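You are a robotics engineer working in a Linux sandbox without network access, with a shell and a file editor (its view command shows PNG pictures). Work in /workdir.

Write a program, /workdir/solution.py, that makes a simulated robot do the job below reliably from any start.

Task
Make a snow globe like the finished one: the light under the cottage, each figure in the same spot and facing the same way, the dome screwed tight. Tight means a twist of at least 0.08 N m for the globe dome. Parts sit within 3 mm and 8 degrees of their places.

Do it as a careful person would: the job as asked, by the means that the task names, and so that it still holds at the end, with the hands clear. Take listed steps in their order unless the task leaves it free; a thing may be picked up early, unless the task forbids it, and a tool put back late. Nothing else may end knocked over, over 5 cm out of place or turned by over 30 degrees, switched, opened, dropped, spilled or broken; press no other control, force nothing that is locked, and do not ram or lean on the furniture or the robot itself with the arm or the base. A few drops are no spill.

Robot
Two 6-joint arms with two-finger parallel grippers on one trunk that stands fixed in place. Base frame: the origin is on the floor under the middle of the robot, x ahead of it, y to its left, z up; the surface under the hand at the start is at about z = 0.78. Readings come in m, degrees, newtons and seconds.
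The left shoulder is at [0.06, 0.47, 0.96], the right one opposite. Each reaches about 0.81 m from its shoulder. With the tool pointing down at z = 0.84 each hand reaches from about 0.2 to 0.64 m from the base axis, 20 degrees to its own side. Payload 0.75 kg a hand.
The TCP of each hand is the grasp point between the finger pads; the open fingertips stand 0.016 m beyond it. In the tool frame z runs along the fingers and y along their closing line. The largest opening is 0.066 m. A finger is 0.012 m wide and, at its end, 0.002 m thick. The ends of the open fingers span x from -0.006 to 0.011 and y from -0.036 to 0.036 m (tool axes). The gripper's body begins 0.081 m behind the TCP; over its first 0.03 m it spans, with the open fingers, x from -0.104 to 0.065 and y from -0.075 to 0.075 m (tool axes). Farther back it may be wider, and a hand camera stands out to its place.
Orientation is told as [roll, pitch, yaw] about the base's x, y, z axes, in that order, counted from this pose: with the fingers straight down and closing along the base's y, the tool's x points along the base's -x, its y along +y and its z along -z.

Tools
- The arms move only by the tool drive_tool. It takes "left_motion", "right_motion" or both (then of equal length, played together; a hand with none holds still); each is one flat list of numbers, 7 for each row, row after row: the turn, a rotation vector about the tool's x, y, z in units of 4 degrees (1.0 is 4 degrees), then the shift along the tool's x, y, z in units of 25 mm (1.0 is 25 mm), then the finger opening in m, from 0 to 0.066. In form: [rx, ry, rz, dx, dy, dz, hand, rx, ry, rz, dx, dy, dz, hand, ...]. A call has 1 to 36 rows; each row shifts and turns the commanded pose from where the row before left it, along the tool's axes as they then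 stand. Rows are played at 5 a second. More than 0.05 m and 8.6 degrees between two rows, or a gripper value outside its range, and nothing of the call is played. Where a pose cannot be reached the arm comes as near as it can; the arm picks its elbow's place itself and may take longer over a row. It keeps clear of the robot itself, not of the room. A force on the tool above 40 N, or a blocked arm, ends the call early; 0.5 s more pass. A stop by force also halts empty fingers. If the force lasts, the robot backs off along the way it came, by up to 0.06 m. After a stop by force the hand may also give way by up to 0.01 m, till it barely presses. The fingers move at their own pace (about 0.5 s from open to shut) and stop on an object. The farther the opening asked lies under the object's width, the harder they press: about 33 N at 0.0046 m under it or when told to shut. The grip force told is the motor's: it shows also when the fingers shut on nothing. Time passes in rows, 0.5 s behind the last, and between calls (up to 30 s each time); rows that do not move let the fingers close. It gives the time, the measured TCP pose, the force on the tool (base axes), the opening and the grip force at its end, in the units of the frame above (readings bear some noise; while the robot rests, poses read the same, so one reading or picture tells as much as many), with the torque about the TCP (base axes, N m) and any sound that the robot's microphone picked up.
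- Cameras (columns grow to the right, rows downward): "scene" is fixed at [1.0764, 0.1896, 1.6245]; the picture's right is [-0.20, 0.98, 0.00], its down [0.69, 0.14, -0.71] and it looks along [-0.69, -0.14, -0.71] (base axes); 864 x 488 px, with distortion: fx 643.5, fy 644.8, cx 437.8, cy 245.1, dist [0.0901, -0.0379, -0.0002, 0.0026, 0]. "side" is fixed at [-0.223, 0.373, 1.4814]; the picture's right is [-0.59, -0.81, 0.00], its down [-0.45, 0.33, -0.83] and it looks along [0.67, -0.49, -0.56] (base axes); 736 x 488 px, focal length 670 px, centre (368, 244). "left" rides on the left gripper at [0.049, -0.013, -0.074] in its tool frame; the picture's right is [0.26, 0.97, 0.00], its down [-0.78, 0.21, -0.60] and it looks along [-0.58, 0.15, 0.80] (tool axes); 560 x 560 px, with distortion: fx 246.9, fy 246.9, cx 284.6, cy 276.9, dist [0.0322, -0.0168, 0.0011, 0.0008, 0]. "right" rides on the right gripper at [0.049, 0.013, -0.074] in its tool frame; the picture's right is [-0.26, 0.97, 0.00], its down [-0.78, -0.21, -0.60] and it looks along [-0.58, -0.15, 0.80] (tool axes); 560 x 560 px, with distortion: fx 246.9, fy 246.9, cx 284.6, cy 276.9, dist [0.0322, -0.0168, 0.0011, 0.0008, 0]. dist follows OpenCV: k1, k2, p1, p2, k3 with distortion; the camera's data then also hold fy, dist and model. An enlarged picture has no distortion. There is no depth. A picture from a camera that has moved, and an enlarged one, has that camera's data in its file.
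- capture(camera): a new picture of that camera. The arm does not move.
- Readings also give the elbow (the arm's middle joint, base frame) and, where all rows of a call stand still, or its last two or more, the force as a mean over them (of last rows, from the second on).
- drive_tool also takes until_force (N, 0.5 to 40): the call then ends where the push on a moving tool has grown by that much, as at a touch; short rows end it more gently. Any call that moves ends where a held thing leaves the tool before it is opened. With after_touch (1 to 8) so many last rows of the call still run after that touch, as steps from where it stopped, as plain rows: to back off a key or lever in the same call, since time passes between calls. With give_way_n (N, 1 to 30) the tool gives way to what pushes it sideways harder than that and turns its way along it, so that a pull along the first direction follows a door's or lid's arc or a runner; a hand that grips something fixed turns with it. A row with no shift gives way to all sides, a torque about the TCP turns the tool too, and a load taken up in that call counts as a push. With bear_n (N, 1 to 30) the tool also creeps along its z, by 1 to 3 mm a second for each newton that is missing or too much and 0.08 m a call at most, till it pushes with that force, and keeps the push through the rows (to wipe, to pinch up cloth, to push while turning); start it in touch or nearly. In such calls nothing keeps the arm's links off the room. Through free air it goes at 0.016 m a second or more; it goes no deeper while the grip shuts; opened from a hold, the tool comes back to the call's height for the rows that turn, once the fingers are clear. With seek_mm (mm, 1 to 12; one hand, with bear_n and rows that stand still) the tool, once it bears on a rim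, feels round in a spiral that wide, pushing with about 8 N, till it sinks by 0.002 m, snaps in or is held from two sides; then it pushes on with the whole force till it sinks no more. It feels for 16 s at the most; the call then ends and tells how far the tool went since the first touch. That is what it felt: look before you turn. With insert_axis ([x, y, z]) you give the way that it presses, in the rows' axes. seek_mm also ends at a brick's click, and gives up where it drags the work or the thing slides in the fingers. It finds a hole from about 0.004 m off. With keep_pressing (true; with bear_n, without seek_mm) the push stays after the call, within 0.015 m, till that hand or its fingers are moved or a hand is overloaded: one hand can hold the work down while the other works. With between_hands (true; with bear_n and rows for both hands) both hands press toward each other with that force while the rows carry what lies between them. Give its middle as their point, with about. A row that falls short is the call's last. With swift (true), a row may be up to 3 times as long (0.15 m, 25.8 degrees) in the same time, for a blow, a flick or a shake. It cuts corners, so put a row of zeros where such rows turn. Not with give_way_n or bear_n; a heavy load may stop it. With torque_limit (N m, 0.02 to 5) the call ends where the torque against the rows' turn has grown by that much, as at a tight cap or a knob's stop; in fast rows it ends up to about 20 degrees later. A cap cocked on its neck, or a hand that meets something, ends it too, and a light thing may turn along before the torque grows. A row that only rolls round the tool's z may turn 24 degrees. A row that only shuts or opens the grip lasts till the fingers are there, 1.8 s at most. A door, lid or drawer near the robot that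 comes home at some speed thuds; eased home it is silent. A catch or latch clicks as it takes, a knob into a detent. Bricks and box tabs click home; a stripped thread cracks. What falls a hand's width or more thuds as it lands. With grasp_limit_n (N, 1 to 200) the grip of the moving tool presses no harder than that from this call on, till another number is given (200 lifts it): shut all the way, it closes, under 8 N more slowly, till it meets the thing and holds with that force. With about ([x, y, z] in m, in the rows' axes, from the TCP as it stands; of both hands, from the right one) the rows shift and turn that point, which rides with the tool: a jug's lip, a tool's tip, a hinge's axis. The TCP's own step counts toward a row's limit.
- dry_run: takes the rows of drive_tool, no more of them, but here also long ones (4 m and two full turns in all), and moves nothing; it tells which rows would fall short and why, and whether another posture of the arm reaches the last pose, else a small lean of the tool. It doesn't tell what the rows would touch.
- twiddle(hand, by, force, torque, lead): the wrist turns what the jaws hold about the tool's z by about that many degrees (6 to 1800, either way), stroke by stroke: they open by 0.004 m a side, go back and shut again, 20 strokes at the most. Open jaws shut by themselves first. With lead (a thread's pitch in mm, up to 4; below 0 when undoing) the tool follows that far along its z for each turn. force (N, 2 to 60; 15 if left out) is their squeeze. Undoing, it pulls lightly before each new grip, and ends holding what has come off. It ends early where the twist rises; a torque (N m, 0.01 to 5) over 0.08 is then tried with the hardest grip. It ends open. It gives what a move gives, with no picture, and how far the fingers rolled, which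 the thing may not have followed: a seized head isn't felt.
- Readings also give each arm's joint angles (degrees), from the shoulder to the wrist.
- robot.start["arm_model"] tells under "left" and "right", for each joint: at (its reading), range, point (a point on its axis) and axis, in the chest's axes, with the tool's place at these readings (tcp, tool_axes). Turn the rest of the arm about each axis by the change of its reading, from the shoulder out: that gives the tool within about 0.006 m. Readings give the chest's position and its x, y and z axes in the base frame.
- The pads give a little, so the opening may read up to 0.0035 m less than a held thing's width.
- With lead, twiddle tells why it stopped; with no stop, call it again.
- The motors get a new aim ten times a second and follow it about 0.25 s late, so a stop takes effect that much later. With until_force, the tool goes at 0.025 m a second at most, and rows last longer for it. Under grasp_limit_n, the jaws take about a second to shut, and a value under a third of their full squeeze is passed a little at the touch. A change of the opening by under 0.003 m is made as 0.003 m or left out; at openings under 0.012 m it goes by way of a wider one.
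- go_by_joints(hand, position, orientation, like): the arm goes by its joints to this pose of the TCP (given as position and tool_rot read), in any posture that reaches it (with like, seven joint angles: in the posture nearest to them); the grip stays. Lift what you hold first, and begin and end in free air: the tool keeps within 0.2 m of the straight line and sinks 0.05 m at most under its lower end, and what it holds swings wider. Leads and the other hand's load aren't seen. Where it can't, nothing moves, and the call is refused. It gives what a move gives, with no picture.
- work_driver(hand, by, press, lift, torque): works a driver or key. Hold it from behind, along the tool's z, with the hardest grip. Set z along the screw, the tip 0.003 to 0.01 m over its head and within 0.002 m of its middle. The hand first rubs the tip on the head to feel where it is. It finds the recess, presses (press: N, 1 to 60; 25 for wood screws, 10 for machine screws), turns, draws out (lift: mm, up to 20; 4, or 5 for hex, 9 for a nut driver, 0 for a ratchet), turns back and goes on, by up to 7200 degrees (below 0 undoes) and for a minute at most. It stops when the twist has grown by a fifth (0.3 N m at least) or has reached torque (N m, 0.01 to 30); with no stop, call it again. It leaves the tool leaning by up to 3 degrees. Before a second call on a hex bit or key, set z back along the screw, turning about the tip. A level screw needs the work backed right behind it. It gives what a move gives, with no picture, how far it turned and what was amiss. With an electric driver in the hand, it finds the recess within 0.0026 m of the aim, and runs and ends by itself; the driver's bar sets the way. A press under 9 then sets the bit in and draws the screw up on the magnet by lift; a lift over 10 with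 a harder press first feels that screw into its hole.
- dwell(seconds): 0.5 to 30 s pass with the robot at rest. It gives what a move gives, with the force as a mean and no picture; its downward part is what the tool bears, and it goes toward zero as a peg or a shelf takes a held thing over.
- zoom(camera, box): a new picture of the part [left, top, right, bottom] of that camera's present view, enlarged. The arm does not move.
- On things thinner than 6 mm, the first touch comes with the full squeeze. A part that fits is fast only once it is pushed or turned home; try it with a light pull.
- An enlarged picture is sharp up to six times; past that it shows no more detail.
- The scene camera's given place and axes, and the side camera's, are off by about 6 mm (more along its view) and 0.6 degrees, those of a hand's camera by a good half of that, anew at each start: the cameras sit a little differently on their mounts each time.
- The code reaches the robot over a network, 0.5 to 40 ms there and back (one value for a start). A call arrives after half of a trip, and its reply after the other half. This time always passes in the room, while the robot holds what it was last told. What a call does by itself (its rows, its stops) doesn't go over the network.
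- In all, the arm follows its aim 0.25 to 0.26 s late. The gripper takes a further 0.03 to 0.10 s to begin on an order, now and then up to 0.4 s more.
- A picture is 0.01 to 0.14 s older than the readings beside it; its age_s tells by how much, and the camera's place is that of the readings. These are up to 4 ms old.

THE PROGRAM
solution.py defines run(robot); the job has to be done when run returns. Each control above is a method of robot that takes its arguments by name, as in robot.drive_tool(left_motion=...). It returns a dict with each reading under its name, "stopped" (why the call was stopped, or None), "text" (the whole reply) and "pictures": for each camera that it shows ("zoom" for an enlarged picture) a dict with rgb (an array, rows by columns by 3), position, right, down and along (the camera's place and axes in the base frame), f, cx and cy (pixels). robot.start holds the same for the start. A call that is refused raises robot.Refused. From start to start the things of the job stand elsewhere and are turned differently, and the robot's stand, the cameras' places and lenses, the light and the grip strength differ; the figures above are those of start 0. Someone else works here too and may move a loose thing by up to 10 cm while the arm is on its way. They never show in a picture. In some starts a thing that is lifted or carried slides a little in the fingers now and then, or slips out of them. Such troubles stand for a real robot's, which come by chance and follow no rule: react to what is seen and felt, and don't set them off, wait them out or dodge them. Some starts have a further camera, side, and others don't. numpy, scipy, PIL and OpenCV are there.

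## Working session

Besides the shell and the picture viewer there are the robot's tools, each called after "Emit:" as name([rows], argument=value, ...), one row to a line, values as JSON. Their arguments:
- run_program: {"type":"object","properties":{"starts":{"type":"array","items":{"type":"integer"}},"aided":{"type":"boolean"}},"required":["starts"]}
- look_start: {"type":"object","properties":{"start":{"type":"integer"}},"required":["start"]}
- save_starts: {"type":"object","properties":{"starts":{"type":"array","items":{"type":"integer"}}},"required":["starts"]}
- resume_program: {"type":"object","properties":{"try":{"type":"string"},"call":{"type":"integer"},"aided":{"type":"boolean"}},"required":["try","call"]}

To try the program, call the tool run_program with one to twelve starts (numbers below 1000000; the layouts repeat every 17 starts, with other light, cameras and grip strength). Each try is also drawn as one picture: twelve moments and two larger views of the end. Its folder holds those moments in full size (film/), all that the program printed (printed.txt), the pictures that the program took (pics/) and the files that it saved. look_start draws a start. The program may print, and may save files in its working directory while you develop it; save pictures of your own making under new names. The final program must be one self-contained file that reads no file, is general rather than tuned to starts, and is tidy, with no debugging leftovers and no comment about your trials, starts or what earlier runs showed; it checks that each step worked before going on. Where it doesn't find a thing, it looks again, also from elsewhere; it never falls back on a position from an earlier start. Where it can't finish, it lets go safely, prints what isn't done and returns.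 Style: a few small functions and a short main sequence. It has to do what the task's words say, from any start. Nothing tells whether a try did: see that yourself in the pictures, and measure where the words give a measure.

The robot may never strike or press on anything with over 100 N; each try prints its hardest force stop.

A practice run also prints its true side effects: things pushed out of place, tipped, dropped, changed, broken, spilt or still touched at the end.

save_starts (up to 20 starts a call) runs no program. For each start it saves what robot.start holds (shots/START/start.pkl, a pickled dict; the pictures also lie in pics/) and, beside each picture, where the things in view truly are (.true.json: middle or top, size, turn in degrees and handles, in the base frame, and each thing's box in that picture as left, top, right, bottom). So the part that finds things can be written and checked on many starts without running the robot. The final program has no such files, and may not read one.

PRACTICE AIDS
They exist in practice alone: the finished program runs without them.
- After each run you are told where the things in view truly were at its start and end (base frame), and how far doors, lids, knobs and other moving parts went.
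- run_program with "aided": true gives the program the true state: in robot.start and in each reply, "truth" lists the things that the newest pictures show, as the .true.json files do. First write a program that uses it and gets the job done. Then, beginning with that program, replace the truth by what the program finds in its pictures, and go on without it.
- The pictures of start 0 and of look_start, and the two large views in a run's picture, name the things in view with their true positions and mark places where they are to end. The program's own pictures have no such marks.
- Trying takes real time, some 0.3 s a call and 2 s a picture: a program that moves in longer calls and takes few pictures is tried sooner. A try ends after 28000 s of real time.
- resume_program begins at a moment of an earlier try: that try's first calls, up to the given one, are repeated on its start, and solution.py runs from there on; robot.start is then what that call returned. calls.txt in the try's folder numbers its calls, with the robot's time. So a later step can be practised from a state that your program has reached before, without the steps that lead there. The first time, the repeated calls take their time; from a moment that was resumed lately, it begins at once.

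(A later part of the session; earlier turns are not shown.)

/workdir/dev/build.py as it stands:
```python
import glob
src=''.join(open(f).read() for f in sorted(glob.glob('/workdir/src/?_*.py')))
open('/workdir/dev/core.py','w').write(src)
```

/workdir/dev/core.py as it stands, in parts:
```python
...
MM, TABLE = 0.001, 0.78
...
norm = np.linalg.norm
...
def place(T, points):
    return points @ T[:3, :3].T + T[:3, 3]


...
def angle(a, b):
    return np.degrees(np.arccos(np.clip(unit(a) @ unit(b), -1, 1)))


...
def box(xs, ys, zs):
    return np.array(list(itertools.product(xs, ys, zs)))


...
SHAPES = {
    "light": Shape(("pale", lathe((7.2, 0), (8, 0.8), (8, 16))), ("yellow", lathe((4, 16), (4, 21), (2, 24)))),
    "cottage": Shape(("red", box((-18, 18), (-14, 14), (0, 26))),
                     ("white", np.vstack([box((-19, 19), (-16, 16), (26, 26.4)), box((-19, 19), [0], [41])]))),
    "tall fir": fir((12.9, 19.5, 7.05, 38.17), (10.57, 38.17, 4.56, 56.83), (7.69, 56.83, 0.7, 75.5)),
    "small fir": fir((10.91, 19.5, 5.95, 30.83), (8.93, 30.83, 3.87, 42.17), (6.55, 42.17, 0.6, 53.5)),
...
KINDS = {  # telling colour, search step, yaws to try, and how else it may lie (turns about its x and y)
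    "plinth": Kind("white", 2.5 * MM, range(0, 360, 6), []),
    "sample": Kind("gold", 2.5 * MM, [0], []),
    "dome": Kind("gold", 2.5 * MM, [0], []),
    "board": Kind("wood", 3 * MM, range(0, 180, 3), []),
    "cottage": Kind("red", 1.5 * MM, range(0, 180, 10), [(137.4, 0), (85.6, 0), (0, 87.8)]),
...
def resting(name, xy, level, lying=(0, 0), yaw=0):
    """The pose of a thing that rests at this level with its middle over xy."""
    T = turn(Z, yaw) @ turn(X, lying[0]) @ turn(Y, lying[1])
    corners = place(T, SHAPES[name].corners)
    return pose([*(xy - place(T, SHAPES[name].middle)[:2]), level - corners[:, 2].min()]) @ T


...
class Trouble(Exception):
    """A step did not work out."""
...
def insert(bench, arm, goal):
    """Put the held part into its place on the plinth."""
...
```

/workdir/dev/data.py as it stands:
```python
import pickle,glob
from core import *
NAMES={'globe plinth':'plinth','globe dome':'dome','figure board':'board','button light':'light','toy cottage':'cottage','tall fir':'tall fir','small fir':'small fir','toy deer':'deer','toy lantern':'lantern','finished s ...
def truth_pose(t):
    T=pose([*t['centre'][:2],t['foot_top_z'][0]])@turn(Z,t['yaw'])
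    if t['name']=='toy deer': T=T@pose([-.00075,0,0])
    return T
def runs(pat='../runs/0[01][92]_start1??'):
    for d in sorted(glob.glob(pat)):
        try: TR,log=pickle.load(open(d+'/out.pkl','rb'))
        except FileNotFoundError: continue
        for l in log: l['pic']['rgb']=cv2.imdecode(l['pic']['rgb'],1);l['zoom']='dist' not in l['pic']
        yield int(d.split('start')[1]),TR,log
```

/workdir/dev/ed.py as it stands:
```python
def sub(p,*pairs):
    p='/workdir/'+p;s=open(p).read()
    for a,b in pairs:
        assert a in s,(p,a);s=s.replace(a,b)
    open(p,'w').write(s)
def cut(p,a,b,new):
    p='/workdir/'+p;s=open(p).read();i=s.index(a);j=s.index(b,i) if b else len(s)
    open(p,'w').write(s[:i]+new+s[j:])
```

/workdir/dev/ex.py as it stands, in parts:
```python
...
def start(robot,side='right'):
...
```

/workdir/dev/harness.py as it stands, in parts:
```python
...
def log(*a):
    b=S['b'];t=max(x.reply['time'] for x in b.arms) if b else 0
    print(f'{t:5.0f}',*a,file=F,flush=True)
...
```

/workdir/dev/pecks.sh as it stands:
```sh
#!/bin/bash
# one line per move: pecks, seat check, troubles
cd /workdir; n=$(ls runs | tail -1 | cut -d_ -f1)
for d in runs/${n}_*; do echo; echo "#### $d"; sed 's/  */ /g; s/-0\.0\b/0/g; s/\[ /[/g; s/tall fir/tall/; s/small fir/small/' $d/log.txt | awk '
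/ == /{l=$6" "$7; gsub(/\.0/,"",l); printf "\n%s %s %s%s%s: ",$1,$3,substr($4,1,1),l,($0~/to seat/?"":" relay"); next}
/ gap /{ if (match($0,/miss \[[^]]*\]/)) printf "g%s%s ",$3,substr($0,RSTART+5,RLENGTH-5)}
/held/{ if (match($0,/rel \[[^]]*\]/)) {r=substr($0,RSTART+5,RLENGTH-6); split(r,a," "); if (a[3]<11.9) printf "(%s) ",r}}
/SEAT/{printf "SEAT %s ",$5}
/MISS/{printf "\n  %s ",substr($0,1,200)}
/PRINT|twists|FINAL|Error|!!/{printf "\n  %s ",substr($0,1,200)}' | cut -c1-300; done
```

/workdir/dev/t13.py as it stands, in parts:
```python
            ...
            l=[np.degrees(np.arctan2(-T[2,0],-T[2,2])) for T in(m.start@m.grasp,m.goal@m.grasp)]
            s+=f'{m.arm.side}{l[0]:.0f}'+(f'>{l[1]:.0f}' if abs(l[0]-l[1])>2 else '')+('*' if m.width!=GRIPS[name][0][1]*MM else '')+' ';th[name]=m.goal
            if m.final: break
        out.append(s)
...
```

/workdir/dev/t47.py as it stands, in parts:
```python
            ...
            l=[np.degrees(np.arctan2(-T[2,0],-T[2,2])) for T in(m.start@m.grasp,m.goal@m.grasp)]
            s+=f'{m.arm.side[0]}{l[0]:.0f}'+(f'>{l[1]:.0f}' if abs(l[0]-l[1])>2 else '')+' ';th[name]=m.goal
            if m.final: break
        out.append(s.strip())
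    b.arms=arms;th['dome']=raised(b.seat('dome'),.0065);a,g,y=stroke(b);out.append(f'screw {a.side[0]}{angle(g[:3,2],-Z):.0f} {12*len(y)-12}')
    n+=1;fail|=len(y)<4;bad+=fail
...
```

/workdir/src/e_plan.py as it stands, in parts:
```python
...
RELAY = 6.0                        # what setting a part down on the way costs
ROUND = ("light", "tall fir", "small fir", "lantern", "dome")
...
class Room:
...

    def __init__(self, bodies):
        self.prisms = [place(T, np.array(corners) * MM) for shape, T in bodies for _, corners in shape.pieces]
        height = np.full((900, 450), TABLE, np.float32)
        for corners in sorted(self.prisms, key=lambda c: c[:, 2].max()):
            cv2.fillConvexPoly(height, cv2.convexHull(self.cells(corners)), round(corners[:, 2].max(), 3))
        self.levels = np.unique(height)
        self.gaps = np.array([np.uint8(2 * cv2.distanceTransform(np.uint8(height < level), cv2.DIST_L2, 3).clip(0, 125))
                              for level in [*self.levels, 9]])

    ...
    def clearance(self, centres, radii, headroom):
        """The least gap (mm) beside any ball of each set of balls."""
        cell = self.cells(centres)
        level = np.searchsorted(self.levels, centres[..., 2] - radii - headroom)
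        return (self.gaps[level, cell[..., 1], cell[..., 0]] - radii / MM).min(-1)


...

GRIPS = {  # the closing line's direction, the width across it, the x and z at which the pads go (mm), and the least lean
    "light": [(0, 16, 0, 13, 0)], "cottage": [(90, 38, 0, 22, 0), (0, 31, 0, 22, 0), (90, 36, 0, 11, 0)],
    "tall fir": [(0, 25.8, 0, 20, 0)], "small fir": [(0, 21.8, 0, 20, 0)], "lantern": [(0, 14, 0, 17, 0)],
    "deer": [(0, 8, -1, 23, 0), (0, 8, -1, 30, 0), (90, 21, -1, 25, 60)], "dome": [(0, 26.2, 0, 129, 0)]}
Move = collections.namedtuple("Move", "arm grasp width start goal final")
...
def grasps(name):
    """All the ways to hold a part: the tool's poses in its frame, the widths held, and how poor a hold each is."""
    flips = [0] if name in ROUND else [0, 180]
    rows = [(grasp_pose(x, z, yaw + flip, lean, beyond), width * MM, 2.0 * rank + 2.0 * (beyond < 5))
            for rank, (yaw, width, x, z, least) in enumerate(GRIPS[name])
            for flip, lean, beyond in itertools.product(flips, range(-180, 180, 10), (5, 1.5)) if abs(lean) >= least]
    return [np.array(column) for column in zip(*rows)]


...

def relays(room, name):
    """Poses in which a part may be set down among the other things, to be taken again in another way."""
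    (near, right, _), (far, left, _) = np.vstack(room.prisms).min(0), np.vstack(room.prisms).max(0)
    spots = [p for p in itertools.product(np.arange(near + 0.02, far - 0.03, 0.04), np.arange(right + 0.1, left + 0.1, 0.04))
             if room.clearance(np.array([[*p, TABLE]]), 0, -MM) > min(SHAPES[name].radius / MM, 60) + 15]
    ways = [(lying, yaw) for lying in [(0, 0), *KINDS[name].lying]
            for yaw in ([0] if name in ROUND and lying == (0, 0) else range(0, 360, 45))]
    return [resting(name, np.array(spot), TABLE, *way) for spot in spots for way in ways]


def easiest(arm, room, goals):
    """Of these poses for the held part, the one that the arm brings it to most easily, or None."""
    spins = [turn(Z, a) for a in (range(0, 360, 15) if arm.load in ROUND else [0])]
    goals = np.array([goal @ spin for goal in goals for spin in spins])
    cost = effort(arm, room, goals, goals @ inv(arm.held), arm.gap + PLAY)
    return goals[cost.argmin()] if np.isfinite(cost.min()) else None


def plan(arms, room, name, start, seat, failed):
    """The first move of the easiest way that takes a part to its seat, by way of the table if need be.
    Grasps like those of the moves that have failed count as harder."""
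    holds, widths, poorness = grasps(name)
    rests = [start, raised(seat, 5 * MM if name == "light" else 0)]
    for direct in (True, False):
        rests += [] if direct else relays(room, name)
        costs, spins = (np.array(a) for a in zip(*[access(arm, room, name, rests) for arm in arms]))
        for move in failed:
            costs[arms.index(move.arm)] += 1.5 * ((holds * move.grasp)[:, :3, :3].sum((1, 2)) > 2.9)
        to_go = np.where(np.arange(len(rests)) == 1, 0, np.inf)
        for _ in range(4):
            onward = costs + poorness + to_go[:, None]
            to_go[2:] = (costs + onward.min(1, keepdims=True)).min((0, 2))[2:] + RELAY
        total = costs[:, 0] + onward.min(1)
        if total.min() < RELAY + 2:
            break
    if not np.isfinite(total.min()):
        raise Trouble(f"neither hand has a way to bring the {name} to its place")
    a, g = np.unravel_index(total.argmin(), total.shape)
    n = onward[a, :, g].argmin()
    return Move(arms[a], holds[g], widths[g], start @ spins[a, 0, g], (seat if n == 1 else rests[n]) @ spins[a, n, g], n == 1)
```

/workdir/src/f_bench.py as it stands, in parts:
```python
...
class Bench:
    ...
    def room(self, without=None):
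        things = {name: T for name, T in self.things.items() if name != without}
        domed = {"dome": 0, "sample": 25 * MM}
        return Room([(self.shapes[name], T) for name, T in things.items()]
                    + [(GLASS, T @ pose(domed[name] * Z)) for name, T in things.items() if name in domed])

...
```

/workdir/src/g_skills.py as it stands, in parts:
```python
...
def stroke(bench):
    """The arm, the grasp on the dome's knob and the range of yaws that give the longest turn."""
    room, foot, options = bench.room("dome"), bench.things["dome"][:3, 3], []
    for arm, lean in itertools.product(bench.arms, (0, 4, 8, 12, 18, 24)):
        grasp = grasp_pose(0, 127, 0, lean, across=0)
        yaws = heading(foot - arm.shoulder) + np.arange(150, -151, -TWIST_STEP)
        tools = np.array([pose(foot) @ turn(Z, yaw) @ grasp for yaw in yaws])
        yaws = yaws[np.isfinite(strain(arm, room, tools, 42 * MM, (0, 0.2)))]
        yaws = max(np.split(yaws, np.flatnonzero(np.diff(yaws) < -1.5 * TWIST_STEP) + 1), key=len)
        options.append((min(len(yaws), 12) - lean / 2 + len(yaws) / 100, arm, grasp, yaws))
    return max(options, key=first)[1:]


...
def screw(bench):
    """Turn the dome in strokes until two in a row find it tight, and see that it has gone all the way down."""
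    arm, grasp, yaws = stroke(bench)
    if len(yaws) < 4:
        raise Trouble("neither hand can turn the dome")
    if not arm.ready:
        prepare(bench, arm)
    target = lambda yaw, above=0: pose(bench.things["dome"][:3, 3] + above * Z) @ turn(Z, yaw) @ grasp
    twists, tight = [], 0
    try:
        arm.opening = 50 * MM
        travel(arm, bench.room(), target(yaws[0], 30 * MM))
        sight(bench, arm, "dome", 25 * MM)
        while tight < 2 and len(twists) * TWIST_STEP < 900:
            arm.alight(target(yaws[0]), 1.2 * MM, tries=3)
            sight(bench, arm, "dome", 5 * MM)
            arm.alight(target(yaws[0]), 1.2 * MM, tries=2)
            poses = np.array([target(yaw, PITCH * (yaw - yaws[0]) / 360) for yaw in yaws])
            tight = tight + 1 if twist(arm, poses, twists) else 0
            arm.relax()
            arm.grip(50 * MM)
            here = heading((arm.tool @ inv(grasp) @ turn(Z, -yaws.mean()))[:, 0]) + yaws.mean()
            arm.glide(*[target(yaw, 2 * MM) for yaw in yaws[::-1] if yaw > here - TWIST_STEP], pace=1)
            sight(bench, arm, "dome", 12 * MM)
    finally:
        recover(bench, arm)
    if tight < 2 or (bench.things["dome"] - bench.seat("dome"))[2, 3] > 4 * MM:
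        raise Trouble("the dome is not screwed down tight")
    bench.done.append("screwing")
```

```bash
cd /workdir/dev; cat > /tmp/e.py <<'E'
from ed import *
cut('src/e_plan.py','def relays(room, name):','def easiest(','''def relays(room, name, spacing=40 * MM):
    """Poses in which a part may be set down among the other things, or on the board, to be taken again in another way."""
    (near, right, _), (far, left, _) = np.vstack(room.prisms).min(0), np.vstack(room.prisms).max(0)
    spots = list(box(np.arange(near + 0.02, far - 0.01, spacing), np.arange(right + 0.1, left + 0.1, spacing), [TABLE]))
    if room.board is not None and name != "dome":
        spots += list(place(room.board, box((-55, -27, 0, 27, 55), [0], [16]) * MM))
    ways = [(lying, yaw) for lying in [(0, 0), *KINDS[name].lying]
            for yaw in ([0] if name in ROUND and lying == (0, 0) else range(0, 360, 45))]
    rests = []
    for way in ways:
        span = norm(place(resting(name, np.zeros(2), 0, *way), SHAPES[name].corners)[:, :2], axis=1).max() / MM
        rests += [resting(name, spot[:2], spot[2], *way) for spot in spots if room.clearance(spot[None], 0, -2 * MM) > span + 15]
    return rests


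''')
sub('src/e_plan.py',
('''    def __init__(self, bodies):
''','''    def __init__(self, bodies, board):
        self.board = board
'''),
('''    for direct in (True, False):
        rests += [] if direct else relays(room, name)
''','''    for spacing, enough in (None, RELAY + 2), (40 * MM, np.inf), (17 * MM, np.inf):
        rests[2:] = relays(room, name, spacing) if spacing else []
'''),
('if total.min() < RELAY + 2:','if total.min() < enough:'))
sub('src/f_bench.py',('for name, T in things.items() if name in domed])','for name, T in things.items() if name in domed], things.get("board"))'))
sub('src/g_skills.py',('(0, 4, 8, 12, 18, 24)','(0, 4, 8, 12, 18, 24, 32)'))
E
PYTHONPATH=. python3 /tmp/e.py; python3 build.py; (python3 t47.py 3 500 > /tmp/a.txt 2>&1 & python3 t47.py 4 500 > /tmp/b.txt 2>&1; wait); grep -h total /tmp/a.txt /tmp/b.txt; cat /tmp/a.txt /tmp/b.txt | grep -v ^ok | sort -k7 | sed -E 's/ [a-z]{3}:([lr][-0-9>]+ ?)+/ /g; s/ +/ /g' | cut -c1-220 | head -40
```

```text
total 67 3
total 63 6
total 63 6
total 67 3
BAD 13 pl 0.44,-0.05 y7 r 0.562 cot:l30 sma:FAIL[0.51, 0.17] pick[24 0] seat[0 0] relays188 tal:r20 screw r8 132
BAD 1 pl 0.46,-0.03 y-95 r 0.595 cot:l10 r30 sma:l10 r10 tal:l30 screw l0 -12
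BAD 13 pl 0.52,-0.09 y-168 r 0.596 cot:l10 r30 sma:l30 r10 tal:r20 screw l0 -12
BAD 5 pl 0.53,-0.10 y162 r 0.596 cot:l40 r20 sma:l10 r30 tal:r20 screw l0 -12
BAD 6 pl 0.49,-0.05 y-166 r 0.599 cot:l40 sma:l40 tal:l40 r30 screw l0 -12
BAD 0 pl 0.49,-0.03 y65 r 0.611 cot:r10 r20 sma:l30 tal:l20 r20 screw l0 -12
BAD 13 pl 0.49,-0.03 y-80 r 0.613 cot:l40 sma:l20 r20 tal:l30 screw l0 -12
BAD 13 pl 0.51,-0.04 y69 r 0.625 cot:l10 l40 sma:l40 tal:r20 screw l0 -12
BAD 9 pl 0.52,-0.04 y-172 r 0.631 cot:l20 r30 sma:r20 tal:FAIL[0.42, 0.31] pick[24 0] seat[0 0] relays113 screw l0 -12
```

```bash
cd /workdir/dev; cat > /tmp/e.py <<'E'
from ed import *
sub('src/g_skills.py',('''        options.append((min(len(yaws), 12) - lean / 2 + len(yaws) / 100, arm, grasp, yaws))
    return max''','''        if len(yaws) > 3:
            options.append((min(len(yaws), 12) - lean / 2 + len(yaws) / 100, arm, grasp, yaws))
    if not options:
        raise Trouble("neither hand can turn the dome")
    return max'''),
('''    if len(yaws) < 4:
        raise Trouble("neither hand can turn the dome")
''',''))
sub('src/e_plan.py',('''    "tall fir": [(0, 25.8, 0, 20, 0)], "small fir": [(0, 21.8, 0, 20, 0)], "lantern": [(0, 14, 0, 17, 0)],
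''','''    "tall fir": [(0, 25.8, 0, 20, 0), (0, 21.1, 0, 38.7, 0)], "small fir": [(0, 21.8, 0, 20, 0), (0, 17.9, 0, 31.3, 0)],
    "lantern": [(0, 14, 0, 17, 0)],
'''))
s=open('t47.py').read()
s=s.replace("""a,g,y=stroke(b);out.append(f'screw {a.side[0]}{angle(g[:3,2],-Z):.0f} {12*len(y)-12}')""","""y=[]
    try: a,g,y=stroke(b);out.append(f'screw {a.side[0]}{angle(g[:3,2],-Z):.0f} {12*len(y)-12}')
    except Trouble: out.append('NOSCREW')""").replace("""else '')+' ';th[name]""","""else '')+('*' if m.width!=GRIPS[name][0][1]*MM and 'fir' in name else '')+' ';th[name]""")
open('t47.py','w').write(s)
E
PYTHONPATH=. python3 /tmp/e.py; python3 build.py; (python3 t47.py 3 500 > /tmp/a.txt 2>&1 & python3 t47.py 4 500 > /tmp/b.txt 2>&1; wait); cat /tmp/a.txt /tmp/b.txt | grep -v ^ok | sort -k7 | sed -E 's/ [a-z]{3}:([lr][-0-9>]+ ?)+/ /g; s/ +/ /g' | cut -c1-220 | head -40; cat /tmp/a.txt /tmp/b.txt | grep -c '\*';  cat /tmp/a.txt /tmp/b.txt | grep ^ok | sort -k7 | tail -12 | cut -c1-200
```

```text
total 57 0
total 58 0
43
ok 13 pl 0.43,-0.03 y-155 r 0.574 lig:l30 cot:l30 dee:l10 r20 sma:l30 lan:l20 tal:r20* dom:r30 screw r12 108
ok 8 pl 0.43,-0.03 y82 r 0.575 lig:l20 cot:l30 dee:l40 sma:r-20* lan:l50 tal:l20 r10 dom:r30 screw r12 108
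ok 1 pl 0.49,-0.08 y-95 r 0.578 lig:r20 cot:r30 dee:r30 sma:l10 r20 lan:l10 r20 tal:l40* dom:r30 screw r12 108
ok 12 pl 0.43,-0.03 y-111 r 0.580 lig:r20 cot:r20 dee:l30 sma:r10 lan:l20 tal:l30* dom:r30 screw r18 132
ok 5 pl 0.48,-0.06 y-104 r 0.582 lig:r20 cot:l10 r30 dee:l50 sma:l20 r10 lan:l10 r20 tal:l40* dom:r30 screw r12 84
ok 13 pl 0.52,-0.09 y-168 r 0.596 lig:l20 r30 cot:l10 r30 dee:r40 sma:l30 r10 lan:l40 tal:r20 dom:r30 screw r18 84
ok 5 pl 0.53,-0.10 y162 r 0.596 lig:r20 cot:l40 r20 dee:l20 r40 sma:l10 r30 lan:l40 tal:r-20* dom:r30 screw r18 84
ok 6 pl 0.49,-0.05 y-166 r 0.599 lig:r20 cot:l40 dee:r40 sma:l40 lan:l30 tal:l40 r20* dom:r30 screw r18 84
ok 0 pl 0.49,-0.03 y65 r 0.611 lig:r20 cot:r10 r20 dee:l10 r20 sma:l30 lan:l10 r-30 tal:l20 r20 dom:r30 screw r18 60
ok 13 pl 0.49,-0.03 y-80 r 0.613 lig:l40 cot:l40 dee:l30 sma:l20 r20 lan:l10 r20 tal:l30 dom:r30 screw r24 84
ok 13 pl 0.51,-0.04 y69 r 0.625 lig:l40 cot:l10 l40 dee:l30 r30 sma:l40 lan:l30 r30 tal:r20 dom:r40 screw r24 60
ok 9 pl 0.52,-0.04 y-172 r 0.631 lig:l10 r30 cot:l20 r30 dee:l60 sma:r20 lan:l30 tal:l10 r-30* dom:r40 screw r24 60
```

```bash
cd /workdir/dev; cat > /tmp/e.py <<'E'
from ed import *
cut('src/e_plan.py','GRIPS = {','Move = ','''GRIPS = {  # the closing line's direction, the width across it, the pads' x and z (mm), the least lean, and how poor a hold it is
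    "light": [(0, 16, 0, 13, 0, 0)],
    "cottage": [(90, 38, 0, 22, 0, 0), (0, 31, 0, 22, 0, 2), (90, 36, 0, 11, 0, 4)],
    "tall fir": [(0, 25.8, 0, 20, 0, 0), (0, 21.1, 0, 38.7, 0, 8)],
    "small fir": [(0, 21.8, 0, 20, 0, 0), (0, 17.9, 0, 31.3, 0, 8)],
    "lantern": [(0, 14, 0, 17, 0, 0)],
    "deer": [(0, 8, -1, 23, 0, 0), (0, 8, -1, 30, 0, 2), (90, 21, -1, 25, 60, 4)],
    "dome": [(0, 26.2, 0, 129, 0, 0)]}
''')
sub('src/e_plan.py',('2.0 * rank + 2.0 * (beyond < 5))','poorness + 2.0 * (beyond < 5))'),('for rank, (yaw, width, x, z, least) in enumerate(GRIPS[name])','for yaw, width, x, z, least, poorness in GRIPS[name]'))
E
PYTHONPATH=. python3 /tmp/e.py; python3 build.py; python3 - <<'E'
s=open('t13.py').read()
s=s.replace("th[name]=m.goal\n","th[name]=m.goal;s+='B ' if not m.final and place(m.goal,SHAPES[name].corners)[:,2].min()>.79 else ''\n")
open('t13.py','w').write(s)
E
(python3 t13.py 0 1 2 3 4 5 6 7 8 > /tmp/a.txt 2>&1 & python3 t13.py 9 10 11 12 13 14 15 16 > /tmp/b.txt 2>&1; wait); cat /tmp/a.txt /tmp/b.txt | cut -c1-200
```

```text
0 12.7 light:R10  cottage:R20  deer:R20  small fir:L10 B R30  lantern:R40  tall fir:R40  dome:R20  screw R lean 0 sweep 300
1 6.0 light:R10  cottage:R10  deer:R10  small fir:L10 B R10  lantern:R30  tall fir:L40  dome:R10  screw R lean 0 sweep 300
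2 3.8 light:L20 R10  cottage:R30  deer:R10  small fir:R10  lantern:R30  tall fir:R-0  dome:R10  screw R lean 0 sweep 300
3 8.8 light:R20  cottage:L10 B R-0  deer:R10  small fir:R20  lantern:R30  tall fir:L10 B R10  dome:R10  screw R lean 0 sweep 300
4 6.0 light:R10  cottage:R40  deer:R10  small fir:R10  lantern:R30  tall fir:R20  dome:R10  screw R lean 0 sweep 300
5 11.9 light:R20  cottage:L20 B R20  deer:L10 B R30  small fir:L40  lantern:L20 R-10  tall fir:R20  dome:R20  screw R lean 0 sweep 300
6 10.1 light:R10  cottage:R20  deer:L10 B R20  small fir:L30  lantern:L40  tall fir:L30 R10  dome:R20  screw R lean 0 sweep 300
7 11.1 light:L40  cottage:L20 B R10  deer:R10  small fir:L10 B R10  lantern:R40  tall fir:L10 B R20  dome:R10  screw R lean 0 sweep 300
8 11.5 light:R30  cottage:L20 B R40  deer:L40  small fir:R20  lantern:L10 R20  tall fir:L40  dome:R30  screw R lean 12 sweep 84
9 9.1 light:L10 R10  cottage:L10 B R30  deer:L40  small fir:R10  lantern:L10 R20  tall fir:L40  dome:R20  screw R lean 0 sweep 300
10 4.8 light:L10 R10  cottage:R30  deer:R10  small fir:R10  lantern:R30  tall fir:R30  dome:R10  screw R lean 0 sweep 300
11 4.9 light:L20  cottage:L20*  deer:L20  small fir:L10 R10  lantern:L20  tall fir:L20  dome:R10  screw R lean 0 sweep 300
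12 13.3 light:R10  cottage:R20  deer:L10 B R20  small fir:R-20  lantern:L10 R-10  tall fir:R40  dome:R20  screw R lean 8 sweep 132
13 9.8 light:R40  cottage:R40  deer:R20  small fir:L20 B R10  lantern:R40  tall fir:R-0  dome:R10  screw R lean 0 sweep 300
14 8.5 light:L20 B R10  cottage:L10 B R10  deer:R10  small fir:R20  lantern:L10 B R20  tall fir:R20  dome:R10  screw R lean 0 sweep 300
15 9.5 light:R20  cottage:L-7>44 L56>-30 R10  deer:R20  small fir:R10  lantern:R40  tall fir:R30  dome:R10  screw R lean 0 sweep 300
16 12.9 light:L20  cottage:L-17>34* R-46>40  deer:L30  small fir:L10  lantern:L30  tall fir:L-20  dome:R10  screw R lean 0 sweep 300
```

```bash
cd /workdir; cat > solution.py <<'E'
import sys
sys.path.insert(0,'/workdir/dev')
import harness,core
def run(robot):
    name=('tall fir','small fir')[int(robot.start['left_position'][0]*1e4)%2]
    core.GRIPS[name]=core.GRIPS[name][1:];harness.log('PRINT high grip on',name)
    harness.run(robot)
E
```

```text
(no output)
```

Emit:
run_program(starts=[228,235,226,233], aided=true)

```text
start 228: the program ran to its end; ended at 985 s after 536 calls; force stops 0; side effects: none; picture: runs/049_start228/film.png
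truly, at the start (base frame, m): globe plinth middle [0.367, -0.137, 0.798], turned -1.0 degrees; button light middle [0.441, 0.123, 0.792], turned -54.0 degrees; toy cottage middle [0.468, 0.074, 0.8], turned -61.0 degrees; tall fir middle [0.348, 0.186, 0.818], turned 105.0 degrees; small fir middle [0.31, 0.254, 0.807], turned 114.0 degrees; toy deer middle [0.315, 0.049, 0.81], turned -90.0 degrees; toy lantern middle [0.385, 0.105, 0.819], turned -90.0 degrees; globe dome middle [0.394, -0.308, 0.85], turned -71.0 degrees; figure board middle [0.35, 0.05, 0.788], turned -90.0 degrees; fox card middle [0.579, 0.277, 0.781], turned -48.0 degrees; clear wrapper middle [0.587, -0.028, 0.785], its own corners [[0.553, -0.024, 0.78], [0.561, -0.048, 0.78], [0.62, -0.025, 0.78], [0.615, -0.011, 0.781]], 72% lying open; frosted paper sprig middle [0.604, 0.301, 0.78], turned 45.0 degrees; paper hat cutout middle [0.576, 0.378, 0.781], turned 101.0 degrees; paper deer cutout middle [0.627, 0.282, 0.781], turned 23.0 degrees; paste spatula middle [0.676, -0.106, 0.787], turned -147.0 degrees; paper baubles cutout middle [0.627, 0.357, 0.782], turned -131.0 degrees
truly, at the end (base frame, m): globe plinth middle [0.371, -0.131, 0.798], turned 0.0 degrees; button light middle [0.37, -0.109, 0.817], turned 19.0 degrees; toy cottage middle [0.371, -0.109, 0.832], turned 0.0 degrees; tall fir middle [0.335, -0.123, 0.844], turned 46.0 degrees; small fir middle [0.406, -0.122, 0.833], turned 175.0 degrees; toy deer middle [0.357, -0.159, 0.83], turned 0.0 degrees; toy lantern middle [0.393, -0.16, 0.839], turned 12.0 degrees; globe dome middle [0.371, -0.131, 0.876], turned 53.0 degrees; finished snow globe middle [0.326, -0.498, 0.863], turned -82.0 degrees; soft dusting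 brush middle [0.524, -0.41, 0.785], turned -87.0 degrees; flat paintbrush middle [0.559, -0.4, 0.785], turned -82.0 degrees; foam tape roll middle [0.599, 0.46, 0.785], turned -90.0 degrees; greeting card middle [0.58, 0.63, 0.78], turned -84.0 degrees; paper hat cutout middle [0.576, 0.378, 0.781], turned 101.0 degrees; plywood sledge shape middle [0.611, 0.392, 0.783], turned 70.0 degrees; paper poinsettia middle [0.614, 0.395, 0.78], turned 63.0 degrees
The snow globe is finished.

start 235: the program ran to its end; ended at 978 s after 470 calls; force stops 0; side effects: none; picture: runs/049_start235/film.png
truly, at the start (base frame, m): globe plinth middle [0.356, -0.158, 0.798], turned 21.0 degrees; button light middle [0.473, 0.054, 0.792], turned -164.0 degrees; toy cottage middle [0.451, 0.126, 0.8], turned -129.0 degrees; tall fir middle [0.369, 0.047, 0.824], turned -98.0 degrees; small fir middle [0.452, -0.016, 0.807], turned 90.0 degrees; toy deer middle [0.3, 0.056, 0.81], turned -98.0 degrees; toy lantern middle [0.377, 0.101, 0.819], turned -98.0 degrees; globe dome middle [0.335, -0.32, 0.85], turned -90.0 degrees; figure board middle [0.335, 0.052, 0.788], turned -98.0 degrees; paste spatula middle [0.676, -0.106, 0.787], turned -147.0 degrees; clear wrapper middle [0.587, -0.028, 0.785], its own corners [[0.553, -0.024, 0.78], [0.561, -0.049, 0.78], [0.62, -0.025, 0.78], [0.615, -0.011, 0.781]], 72% lying open; small sorting dish middle [0.625, -0.29, 0.793], turned -90.0 degrees; finished snow globe middle [0.365, -0.48, 0.863], turned -76.0 degrees; soft dusting brush middle [0.524, -0.41, 0.785], turned -87.0 degrees; flat paintbrush middle [0.559, -0.4, 0.785], turned -82.0 degrees; fine paintbrush middle [0.65, -0.05, 0.783],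 turned 23.0 degrees
truly, at the end (base frame, m): globe plinth middle [0.359, -0.157, 0.798], turned 22.0 degrees; button light middle [0.351, -0.136, 0.817], turned -153.0 degrees; toy cottage middle [0.35, -0.136, 0.832], turned 22.0 degrees; tall fir middle [0.322, -0.163, 0.844], turned -128.0 degrees; small fir middle [0.389, -0.136, 0.833], turned -140.0 degrees; toy deer middle [0.357, -0.187, 0.83], turned 22.0 degrees; toy lantern middle [0.39, -0.176, 0.839], turned 167.0 degrees; globe dome middle [0.359, -0.157, 0.876], turned -150.0 degrees; finished snow globe middle [0.365, -0.48, 0.863], turned -76.0 degrees; soft dusting brush middle [0.524, -0.41, 0.785], turned -87.0 degrees; foam tape roll middle [0.599, 0.459, 0.785], turned -90.0 degrees; flat paintbrush middle [0.559, -0.4, 0.785], turned -82.0 degrees; greeting card middle [0.58, 0.63, 0.78], turned -84.0 degrees; paper hat cutout middle [0.576, 0.378, 0.781], turned 101.0 degrees; plywood sledge shape middle [0.611, 0.392, 0.783], turned 70.0 degrees; paper poinsettia middle [0.614, 0.395, 0.78], turned 63.0 degrees
Trying again: the cottage faces the other way
Trying again: the deer has turned too far between the fingers
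The snow globe is finished.

start 226: the program ran to its end; ended at 1397 s after 907 calls; force stops 0; side effects: none; picture: runs/049_start226/film.png
truly, at the start (base frame, m): globe plinth middle [0.477, -0.115, 0.798], turned 102.0 degrees; button light middle [0.316, -0.174, 0.792], turned 172.0 degrees; toy cottage middle [0.497, 0.074, 0.8], turned -76.0 degrees; tall fir middle [0.336, -0.048, 0.818], turned -103.0 degrees; small fir middle [0.464, 0.205, 0.807], turned 8.0 degrees; toy deer middle [0.343, 0.081, 0.81], turned -85.0 degrees; toy lantern middle [0.408, 0.143, 0.819], turned -85.0 degrees; globe dome middle [0.362, -0.274, 0.85], turned -89.0 degrees; figure board middle [0.378, 0.085, 0.788], turned -85.0 degrees; finished snow globe middle [0.456, -0.433, 0.863], turned -76.0 degrees; soft dusting brush middle [0.574, -0.36, 0.785], turned -87.0 degrees; clear wrapper middle [0.637, 0.022, 0.785], its own corners [[0.603, 0.026, 0.78], [0.611, 0.002, 0.78], [0.67, 0.025, 0.78], [0.665, 0.039, 0.781]], 72% lying open; paste spatula middle [0.726, -0.056, 0.787], turned -147.0 degrees; flat paintbrush middle [0.609, -0.35, 0.785], turned -82.0 degrees; small sorting dish middle [0.675, -0.24, 0.793], turned -90.0 degrees
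truly, at the end (base frame, m): globe plinth middle [0.475, -0.117, 0.798], turned 102.0 degrees; button light middle [0.453, -0.122, 0.817], turned -153.0 degrees; toy cottage middle [0.454, -0.121, 0.832], turned 102.0 degrees; tall fir middle [0.336, -0.048, 0.818], turned -103.0 degrees; small fir middle [0.459, -0.084, 0.833], turned 50.0 degrees; toy deer middle [0.505, -0.123, 0.83], turned 102.0 degrees; toy lantern middle [0.373, 0.09, 0.829], turned -96.0 degrees; globe dome middle [0.362, -0.274, 0.85], turned -89.0 degrees; finished snow globe middle [0.456, -0.433, 0.863], turned -76.0 degrees; soft dusting brush middle [0.574, -0.36, 0.785], turned -87.0 degrees; paper hat cutout middle [0.626, 0.428, 0.781], turned 101.0 degrees; foam tape roll middle [0.649, 0.51, 0.785], turned -90.0 degrees; flat paintbrush middle [0.609, -0.35, 0.785], turned -82.0 degrees
Trying again: the lantern or the plinth is nowhere to be seen
Trying again: the lantern or the plinth is nowhere to be seen
Trying again: the lantern or the plinth is nowhere to be seen
Trying again: the lantern or the plinth is nowhere to be seen
Trying again: the lantern or the plinth is nowhere to be seen
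Trying again: the lantern or the plinth is nowhere to be seen
Trying again: the lantern or the plinth is nowhere to be seen
Trying again: the lantern or the plinth is nowhere to be seen
Trying again: the lantern or the plinth is nowhere to be seen
Trying again: the lantern or the plinth is nowhere to be seen
Trying again: the lantern or the plinth is nowhere to be seen
Trying again: the lantern or the plinth is nowhere to be seen
Trying again: the lantern or the plinth is nowhere to be seen
Trying again: the lantern or the plinth is nowhere to be seen
Trying again: the lantern or the plinth is nowhere to be seen
Trying again: the lantern or the plinth is nowhere to be seen
Trying again: the lantern or the plinth is nowhere to be seen
Trying again: the lantern or the plinth is nowhere to be seen
Trying again: the lantern or the plinth is nowhere to be seen
Trying again: the lantern or the plinth is nowhere to be seen
Trying again: the lantern or the plinth is nowhere to be seen
Trying again: the lantern or the plinth is nowhere to be seen
Trying again: the lantern or the plinth is nowhere to be seen
Not done: lantern, tall fir, dome, screwing

start 233: the program ran to its end; ended at 909 s after 524 calls; force stops 0; side effects: none; picture: runs/049_start233/film.png
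truly, at the start (base frame, m): globe plinth middle [0.46, -0.079, 0.798], turned 8.0 degrees; button light middle [0.303, 0.031, 0.808], turned -103.0 degrees; toy cottage middle [0.255, 0.011, 0.8], turned 74.0 degrees; tall fir middle [0.477, 0.057, 0.818], turned 110.0 degrees; small fir middle [0.269, -0.08, 0.807], turned -53.0 degrees; toy deer middle [0.323, 0.111, 0.81], turned -91.0 degrees; toy lantern middle [0.394, 0.165, 0.819], turned -91.0 degrees; globe dome middle [0.362, -0.251, 0.85], turned 10.0 degrees; figure board middle [0.358, 0.111, 0.788], turned -91.0 degrees; finished snow globe middle [0.407, -0.422, 0.863], turned -81.0 degrees; clear wrapper middle [0.587, 0.022, 0.785], its own corners [[0.553, 0.026, 0.78], [0.561, 0.001, 0.78], [0.62, 0.025, 0.78], [0.615, 0.039, 0.781]], 72% lying open; paste spatula middle [0.676, -0.056, 0.787], turned -147.0 degrees; soft dusting brush middle [0.524, -0.36, 0.785], turned -87.0 degrees; small sorting dish middle [0.625, -0.24, 0.793], turned -90.0 degrees; flat paintbrush middle [0.559, -0.35, 0.785], turned -82.0 degrees; fox card middle [0.579, 0.327, 0.781], turned -48.0 degrees
truly, at the end (base frame, m): globe plinth middle [0.475, -0.091, 0.798], turned -41.0 degrees; button light middle [0.49, -0.074, 0.817], turned -117.0 degrees; toy cottage middle [0.49, -0.074, 0.832], turned -41.0 degrees; tall fir middle [0.454, -0.061, 0.844], turned 60.0 degrees; small fir middle [0.508, -0.108, 0.833], turned -100.0 degrees; toy deer middle [0.447, -0.103, 0.83], turned -41.0 degrees; toy lantern middle [0.473, -0.128, 0.839], turned -9.0 degrees; globe dome middle [0.475, -0.091, 0.876], turned 65.0 degrees; finished snow globe middle [0.407, -0.422, 0.863], turned -81.0 degrees; soft dusting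 brush middle [0.524, -0.36, 0.785], turned -87.0 degrees; paper hat cutout middle [0.576, 0.428, 0.781], turned 101.0 degrees; foam tape roll middle [0.599, 0.509, 0.785], turned -90.0 degrees; flat paintbrush middle [0.559, -0.35, 0.785], turned -82.0 degrees; plywood sledge shape middle [0.611, 0.442, 0.783], turned 70.0 degrees; paper poinsettia middle [0.614, 0.445, 0.78], turned 63.0 degrees; greeting card middle [0.58, 0.68, 0.78], turned -84.0 degrees
The snow globe is finished.
```

```bash
cd /workdir; dev/pecks.sh | grep -v "twists [0-9-]" | cut -c1-200
```

```text
#### runs/049_start226

   0 PRINT high grip on tall 
9 light r[20 20]: 
43 light r[20 20]: g14.5[0.4 -0.5 -1.0] (-0.4 0.0 -0.4) (-1.1 -0.2 -0.7) SEAT 0.82 
110 cottage l[21 20] relay: 
129 cottage l[31 30] relay: g36.8[-0.7 -0.5 -0.8] 
196 cottage r[20 20]: g36.8[-0.4 -0.4 -0.9] (0.9 -0.2 10.9) (0.5 0.3 -0.9) (0.5 0.2 -0.9) SEAT 0.64 
278 deer l[10 10] relay: g7.5[0.8 1.2 -0.4] 
347 deer r[20 20]: g7.5[0.8 -0.1 0.3] (0.2 -0.1 4.3) (0 0.2 1.1) SEAT 0.30 
418 small l[40 40]: g20.3[-0.2 -0.3 0.3] (0.2 -0.2 0.9) (0.2 -0.4 0.4) SEAT 0.71 
483 lantern l[10 10] relay: g12.2[-0.4 -0.2 0.3] 
   574 SURVEY v63 lan MISS29 | lan MISS30 | lan MISS26 | lan MISS31 | lan MISS19 
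   574 PRINT Trying again: the lantern or the plinth is nowhere to be seen 
   612 SURVEY v68 lan MISS29 | lan MISS33 | lan MISS28 | lan MISS33 | lan MISS18 
   612 PRINT Trying again: the lantern or the plinth is nowhere to be seen 
   650 SURVEY v73 lan MISS28 | lan MISS29 | lan MISS28 | lan MISS30 | lan MISS17 
   650 PRINT Trying again: the lantern or the plinth is nowhere to be seen 
   688 SURVEY v78 lan MISS29 | lan MISS31 | lan MISS25 | lan MISS22 | lan MISS15 
   688 PRINT Trying again: the lantern or the plinth is nowhere to be seen 
   725 SURVEY v83 lan MISS29 | lan MISS26 | lan MISS27 | lan MISS30 | lan MISS9 
   725 PRINT Trying again: the lantern or the plinth is nowhere to be seen 
   763 SURVEY v88 lan MISS28 | lan MISS32 | lan MISS28 | lan MISS33 | lan MISS15 
   763 PRINT Trying again: the lantern or the plinth is nowhere to be seen 
   800 SURVEY v93 lan MISS29 | lan MISS29 | lan MISS29 | lan MISS29 | lan MISS12 
   800 PRINT Trying again: the lantern or the plinth is nowhere to be seen 
   838 SURVEY v98 lan MISS28 | lan MISS28 | lan MISS29 | lan MISS30 | lan MISS8 
   838 PRINT Trying again: the lantern or the plinth is nowhere to be seen 
   876 SURVEY v103 lan MISS28 | lan MISS27 | lan MISS28 | lan MISS33 | lan MISS19 
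   876 PRINT Trying again: the lantern or the plinth is nowhere to be seen 
   913 SURVEY v108 lan MISS30 | lan MISS29 | lan MISS27 | lan MISS25 | lan MISS19 
   913 PRINT Trying again: the lantern or the plinth is nowhere to be seen 
   950 SURVEY v113 lan MISS30 | lan MISS27 | lan MISS25 | lan MISS31 | lan MISS17 
   950 PRINT Trying again: the lantern or the plinth is nowhere to be seen 
   986 SURVEY v118 lan MISS29 | lan MISS33 | lan MISS29 | lan MISS30 | lan MISS15 
   986 PRINT Trying again: the lantern or the plinth is nowhere to be seen 
   1023 SURVEY v123 lan MISS28 | lan MISS31 | lan MISS26 | lan MISS31 | lan MISS20 
   1023 PRINT Trying again: the lantern or the plinth is nowhere to be seen 
   1061 SURVEY v128 lan MISS27 | lan MISS27 | lan MISS26 | lan MISS31 | lan MISS13 
   1061 PRINT Trying again: the lantern or the plinth is nowhere to be seen 
   1098 SURVEY v133 lan MISS27 | lan MISS29 | lan MISS24 | lan MISS33 | lan MISS13 
   1098 PRINT Trying again: the lantern or the plinth is nowhere to be seen 
   1135 SURVEY v138 lan MISS28 | lan MISS29 | lan MISS28 | lan MISS32 | lan MISS16 
   1135 PRINT Trying again: the lantern or the plinth is nowhere to be seen 
   1173 SURVEY v143 lan MISS27 | lan MISS24 | lan MISS28 | lan MISS31 | lan MISS16 
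   1173 PRINT Trying again: the lantern or the plinth is nowhere to be seen 
   1210 SURVEY v148 lan MISS28 | lan MISS30 | lan MISS24 | lan MISS33 | lan MISS15 
   1210 PRINT Trying again: the lantern or the plinth is nowhere to be seen 
   1247 SURVEY v153 lan MISS29 | lan MISS27 | lan MISS28 | lan MISS30 | lan MISS18 
   1247 PRINT Trying again: the lantern or the plinth is nowhere to be seen 
   1284 SURVEY v158 lan MISS27 | lan MISS27 | lan MISS25 | lan MISS34 | lan MISS15 
   1284 PRINT Trying again: the lantern or the plinth is nowhere to be seen 
   1321 SURVEY v163 lan MISS28 | lan MISS32 | lan MISS27 | lan MISS31 | lan MISS14 
   1321 PRINT Trying again: the lantern or the plinth is nowhere to be seen 
   1359 SURVEY v168 lan MISS29 | lan MISS28 | lan MISS29 | lan MISS32 | lan MISS15 
   1359 PRINT Trying again: the lantern or the plinth is nowhere to be seen 
   1397 SURVEY v173 lan MISS29 | lan MISS31 | lan MISS25 | lan MISS30 | lan MISS14 
   1397 PRINT Trying again: the lantern or the plinth is nowhere to be seen 
   1397 PRINT Not done: lantern, tall, dome, screwing 
   1397 FINAL lig ok cot ok tal BAD [132.4 113.6 -26.3] yaw 155 tilt 0 sma ok dee ok lan BAD [201.7 86.7 -10.3] yaw 162 tilt 0 dom BAD [-130.1 143.2 -25.5] yaw 169 tilt 0 plinth [0.475, -0.117] 102.0 

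#### runs/049_start228

   0 PRINT high grip on tall 
8 light l[40 40]: 
39 light l[30 30]: g14.2[-0.9 -0.3 0.9] (-0.1 0.3 1.7) (0.3 -0.7 -0.2) SEAT 0.55 
118 cottage l[19 20] relay: g36.7[0 -0.5 0.2] 
180 cottage r[10 10]: 
203 cottage r[20 20]: g36.9[0.8 -0.4 0.2] (-1.0 0.9 10.8) (-1.8 1.0 2.5) (-3.2 0.5 10.8) (0.5 0.8 -0.8) (0.5 0.8 -0.9) SEAT 0.75 
310 deer r[20 20]: g7.5[0.5 0.2 -0.1] (1.3 -0.3 3.4) (0.6 -0.1 1.2) SEAT 0.72 
383 small l[10 10] relay: g20.5[1.3 -0.3 1.2] 
440 small r[10 10]: g20.4[0.9 0.6 1.3] (2.4 -0.8 10.2) (0.6 0.4 8.8) (0.5 0.4 0.6) SEAT 0.73 
545 lantern r[40 40]: g12.4[1.0 -0.7 -0.1] (1.5 2.5 4.1) (0.9 2.1 0.3) SEAT 0.77 
633 tall l[40 40]: g19.5[0.6 0.2 0.0] (1.9 -3.6 9.5) (0.1 -0.6 4.7) (0.4 -0.2 0.2) SEAT 0.77 
736 dome r[10 10]: g24.8[0.4 0.1 -1.2] (-0.2 -0.1 8.8) (-0.4 0.2 9.1) (-0.4 -0.2 6.8) (-0.4 -0.1 6.8) SEAT 0.49 g24.8[-1.2 0.2 -1.2] 
   977 twists height 1.8 
   985 PRINT The snow globe is finished. 
   985 FINAL lig ok cot ok tal ok sma ok dee ok lan ok dom ok plinth [0.371, -0.131] 0.0 

#### runs/049_start233

   0 PRINT high grip on small 
9 light r[10 10]: 
42 light r[10 10]: g14.6[0.2 -0.6 -0.2] (0.6 0.3 1.4) (-0.1 0.0 0.4) SEAT 0.72 
114 cottage r[21 20]: g36.7[-0.6 0.7 -0.5] (0.1 0.7 10.0) (-0.3 0.1 -0.3) (-0.6 -0.2 -0.2) SEAT 0.81 
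193 deer l[10 10] relay: 
212 deer l[10 10] relay: g7.3[-0.1 -0.3 0.2] 
276 deer r[20 20]: g7.3[-0.5 0.2 -1.2] (0.2 -0.4 2.3) (-0.5 0.5 -0.2) SEAT 0.45 
345 small r[-21 -20]: g16.2[0.6 0.4 -0.3] (0.5 0.7 8.7) (0.3 0.5 0.8) SEAT 0.61 
424 lantern l[10 10] relay: g12.3[0.2 -0.5 0.4] 
474 lantern r[0 0]: g12.3[-0.1 -1.2 -0.2] (0.0 -0.3 5.5) (0.1 0.2 -0.4) SEAT 0.76 
558 tall r[40 40]: g24.1[-1.0 -1.8 -2.9] (-1.8 -0.7 9.3) (0.1 -0.3 3.0) (1.1 0.1 1.3) SEAT 0.84 
658 dome r[19 20]: g24.9[0.4 -0.2 -0.5] (-0.3 -0.3 7.1) (-0.2 -0.2 6.8) SEAT 0.43 g24.4[-0.3 0.7 -0.9] 
   903 twists height 0.4 
   909 PRINT The snow globe is finished. 
   909 FINAL lig ok cot ok tal ok sma ok dee ok lan ok dom ok plinth [0.475, -0.091] -41.0 

#### runs/049_start235

   0 PRINT high grip on tall 
9 light l[20 20] relay: 
42 light l[30 30]: g14.6[-0.8 -0.1 -0.6] (0.5 -0.3 1.8) (0.7 -1.8 0.1) SEAT 0.56 
123 cottage l[1 0] relay: 
   172 PRINT Trying again: the cottage faces the other way 
176 cottage l[-1 0] relay: 
197 cottage l[9 10] relay: g36.0[-1.8 -0.8 -1.6] 
258 cottage r[10 10]: 
278 cottage r[10 10]: g37.1[0 -0.4 0.4] (-0.3 0.8 10.3) (0.0 -0.8 -0.9) (0.1 -0.8 -1.1) SEAT 0.75 
355 deer r[10 10]: g7.7[-0.4 -0.3 0.4] (-1.2 0.0 10.2) (-1.7 0.3 7.7) 
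   414 PRINT Trying again: the deer has turned too far between the fingers (0.3 0.2 2.6) (0.2 0.3 1.5) SEAT 0.63 
470 small r[20 20]: 
490 small r[20 20]: g20.7[0.5 0.7 1.0] (-0.5 -0.3 2.3) (-0.4 -0.1 0.0) SEAT 0.80 
562 lantern l[10 10] relay: g12.8[-0.4 0.7 -0.9] 
612 lantern r[20 20]: g12.4[0.6 -0.4 0] (0.6 0.6 2.6) (0.6 0.4 -0.1) SEAT 0.87 
685 tall r[20 20]: g19.6[-0.5 -2.5 -4.4] (-0.2 -1.0 1.9) (-0.1 -0.8 0.1) SEAT 0.74 
753 dome r[10 10]: g24.8[-0.2 0.5 1.1] (-0.4 -0.1 7.1) (-0.3 -0.1 6.9) SEAT 0.56 g24.5[2.0 -0.8 0.3] 
   971 twists height 1.1 
   978 PRINT The snow globe is finished. 
   978 FINAL lig ok cot ok tal ok sma ok dee ok lan ok dom ok plinth [0.359, -0.157] 22.0 
```

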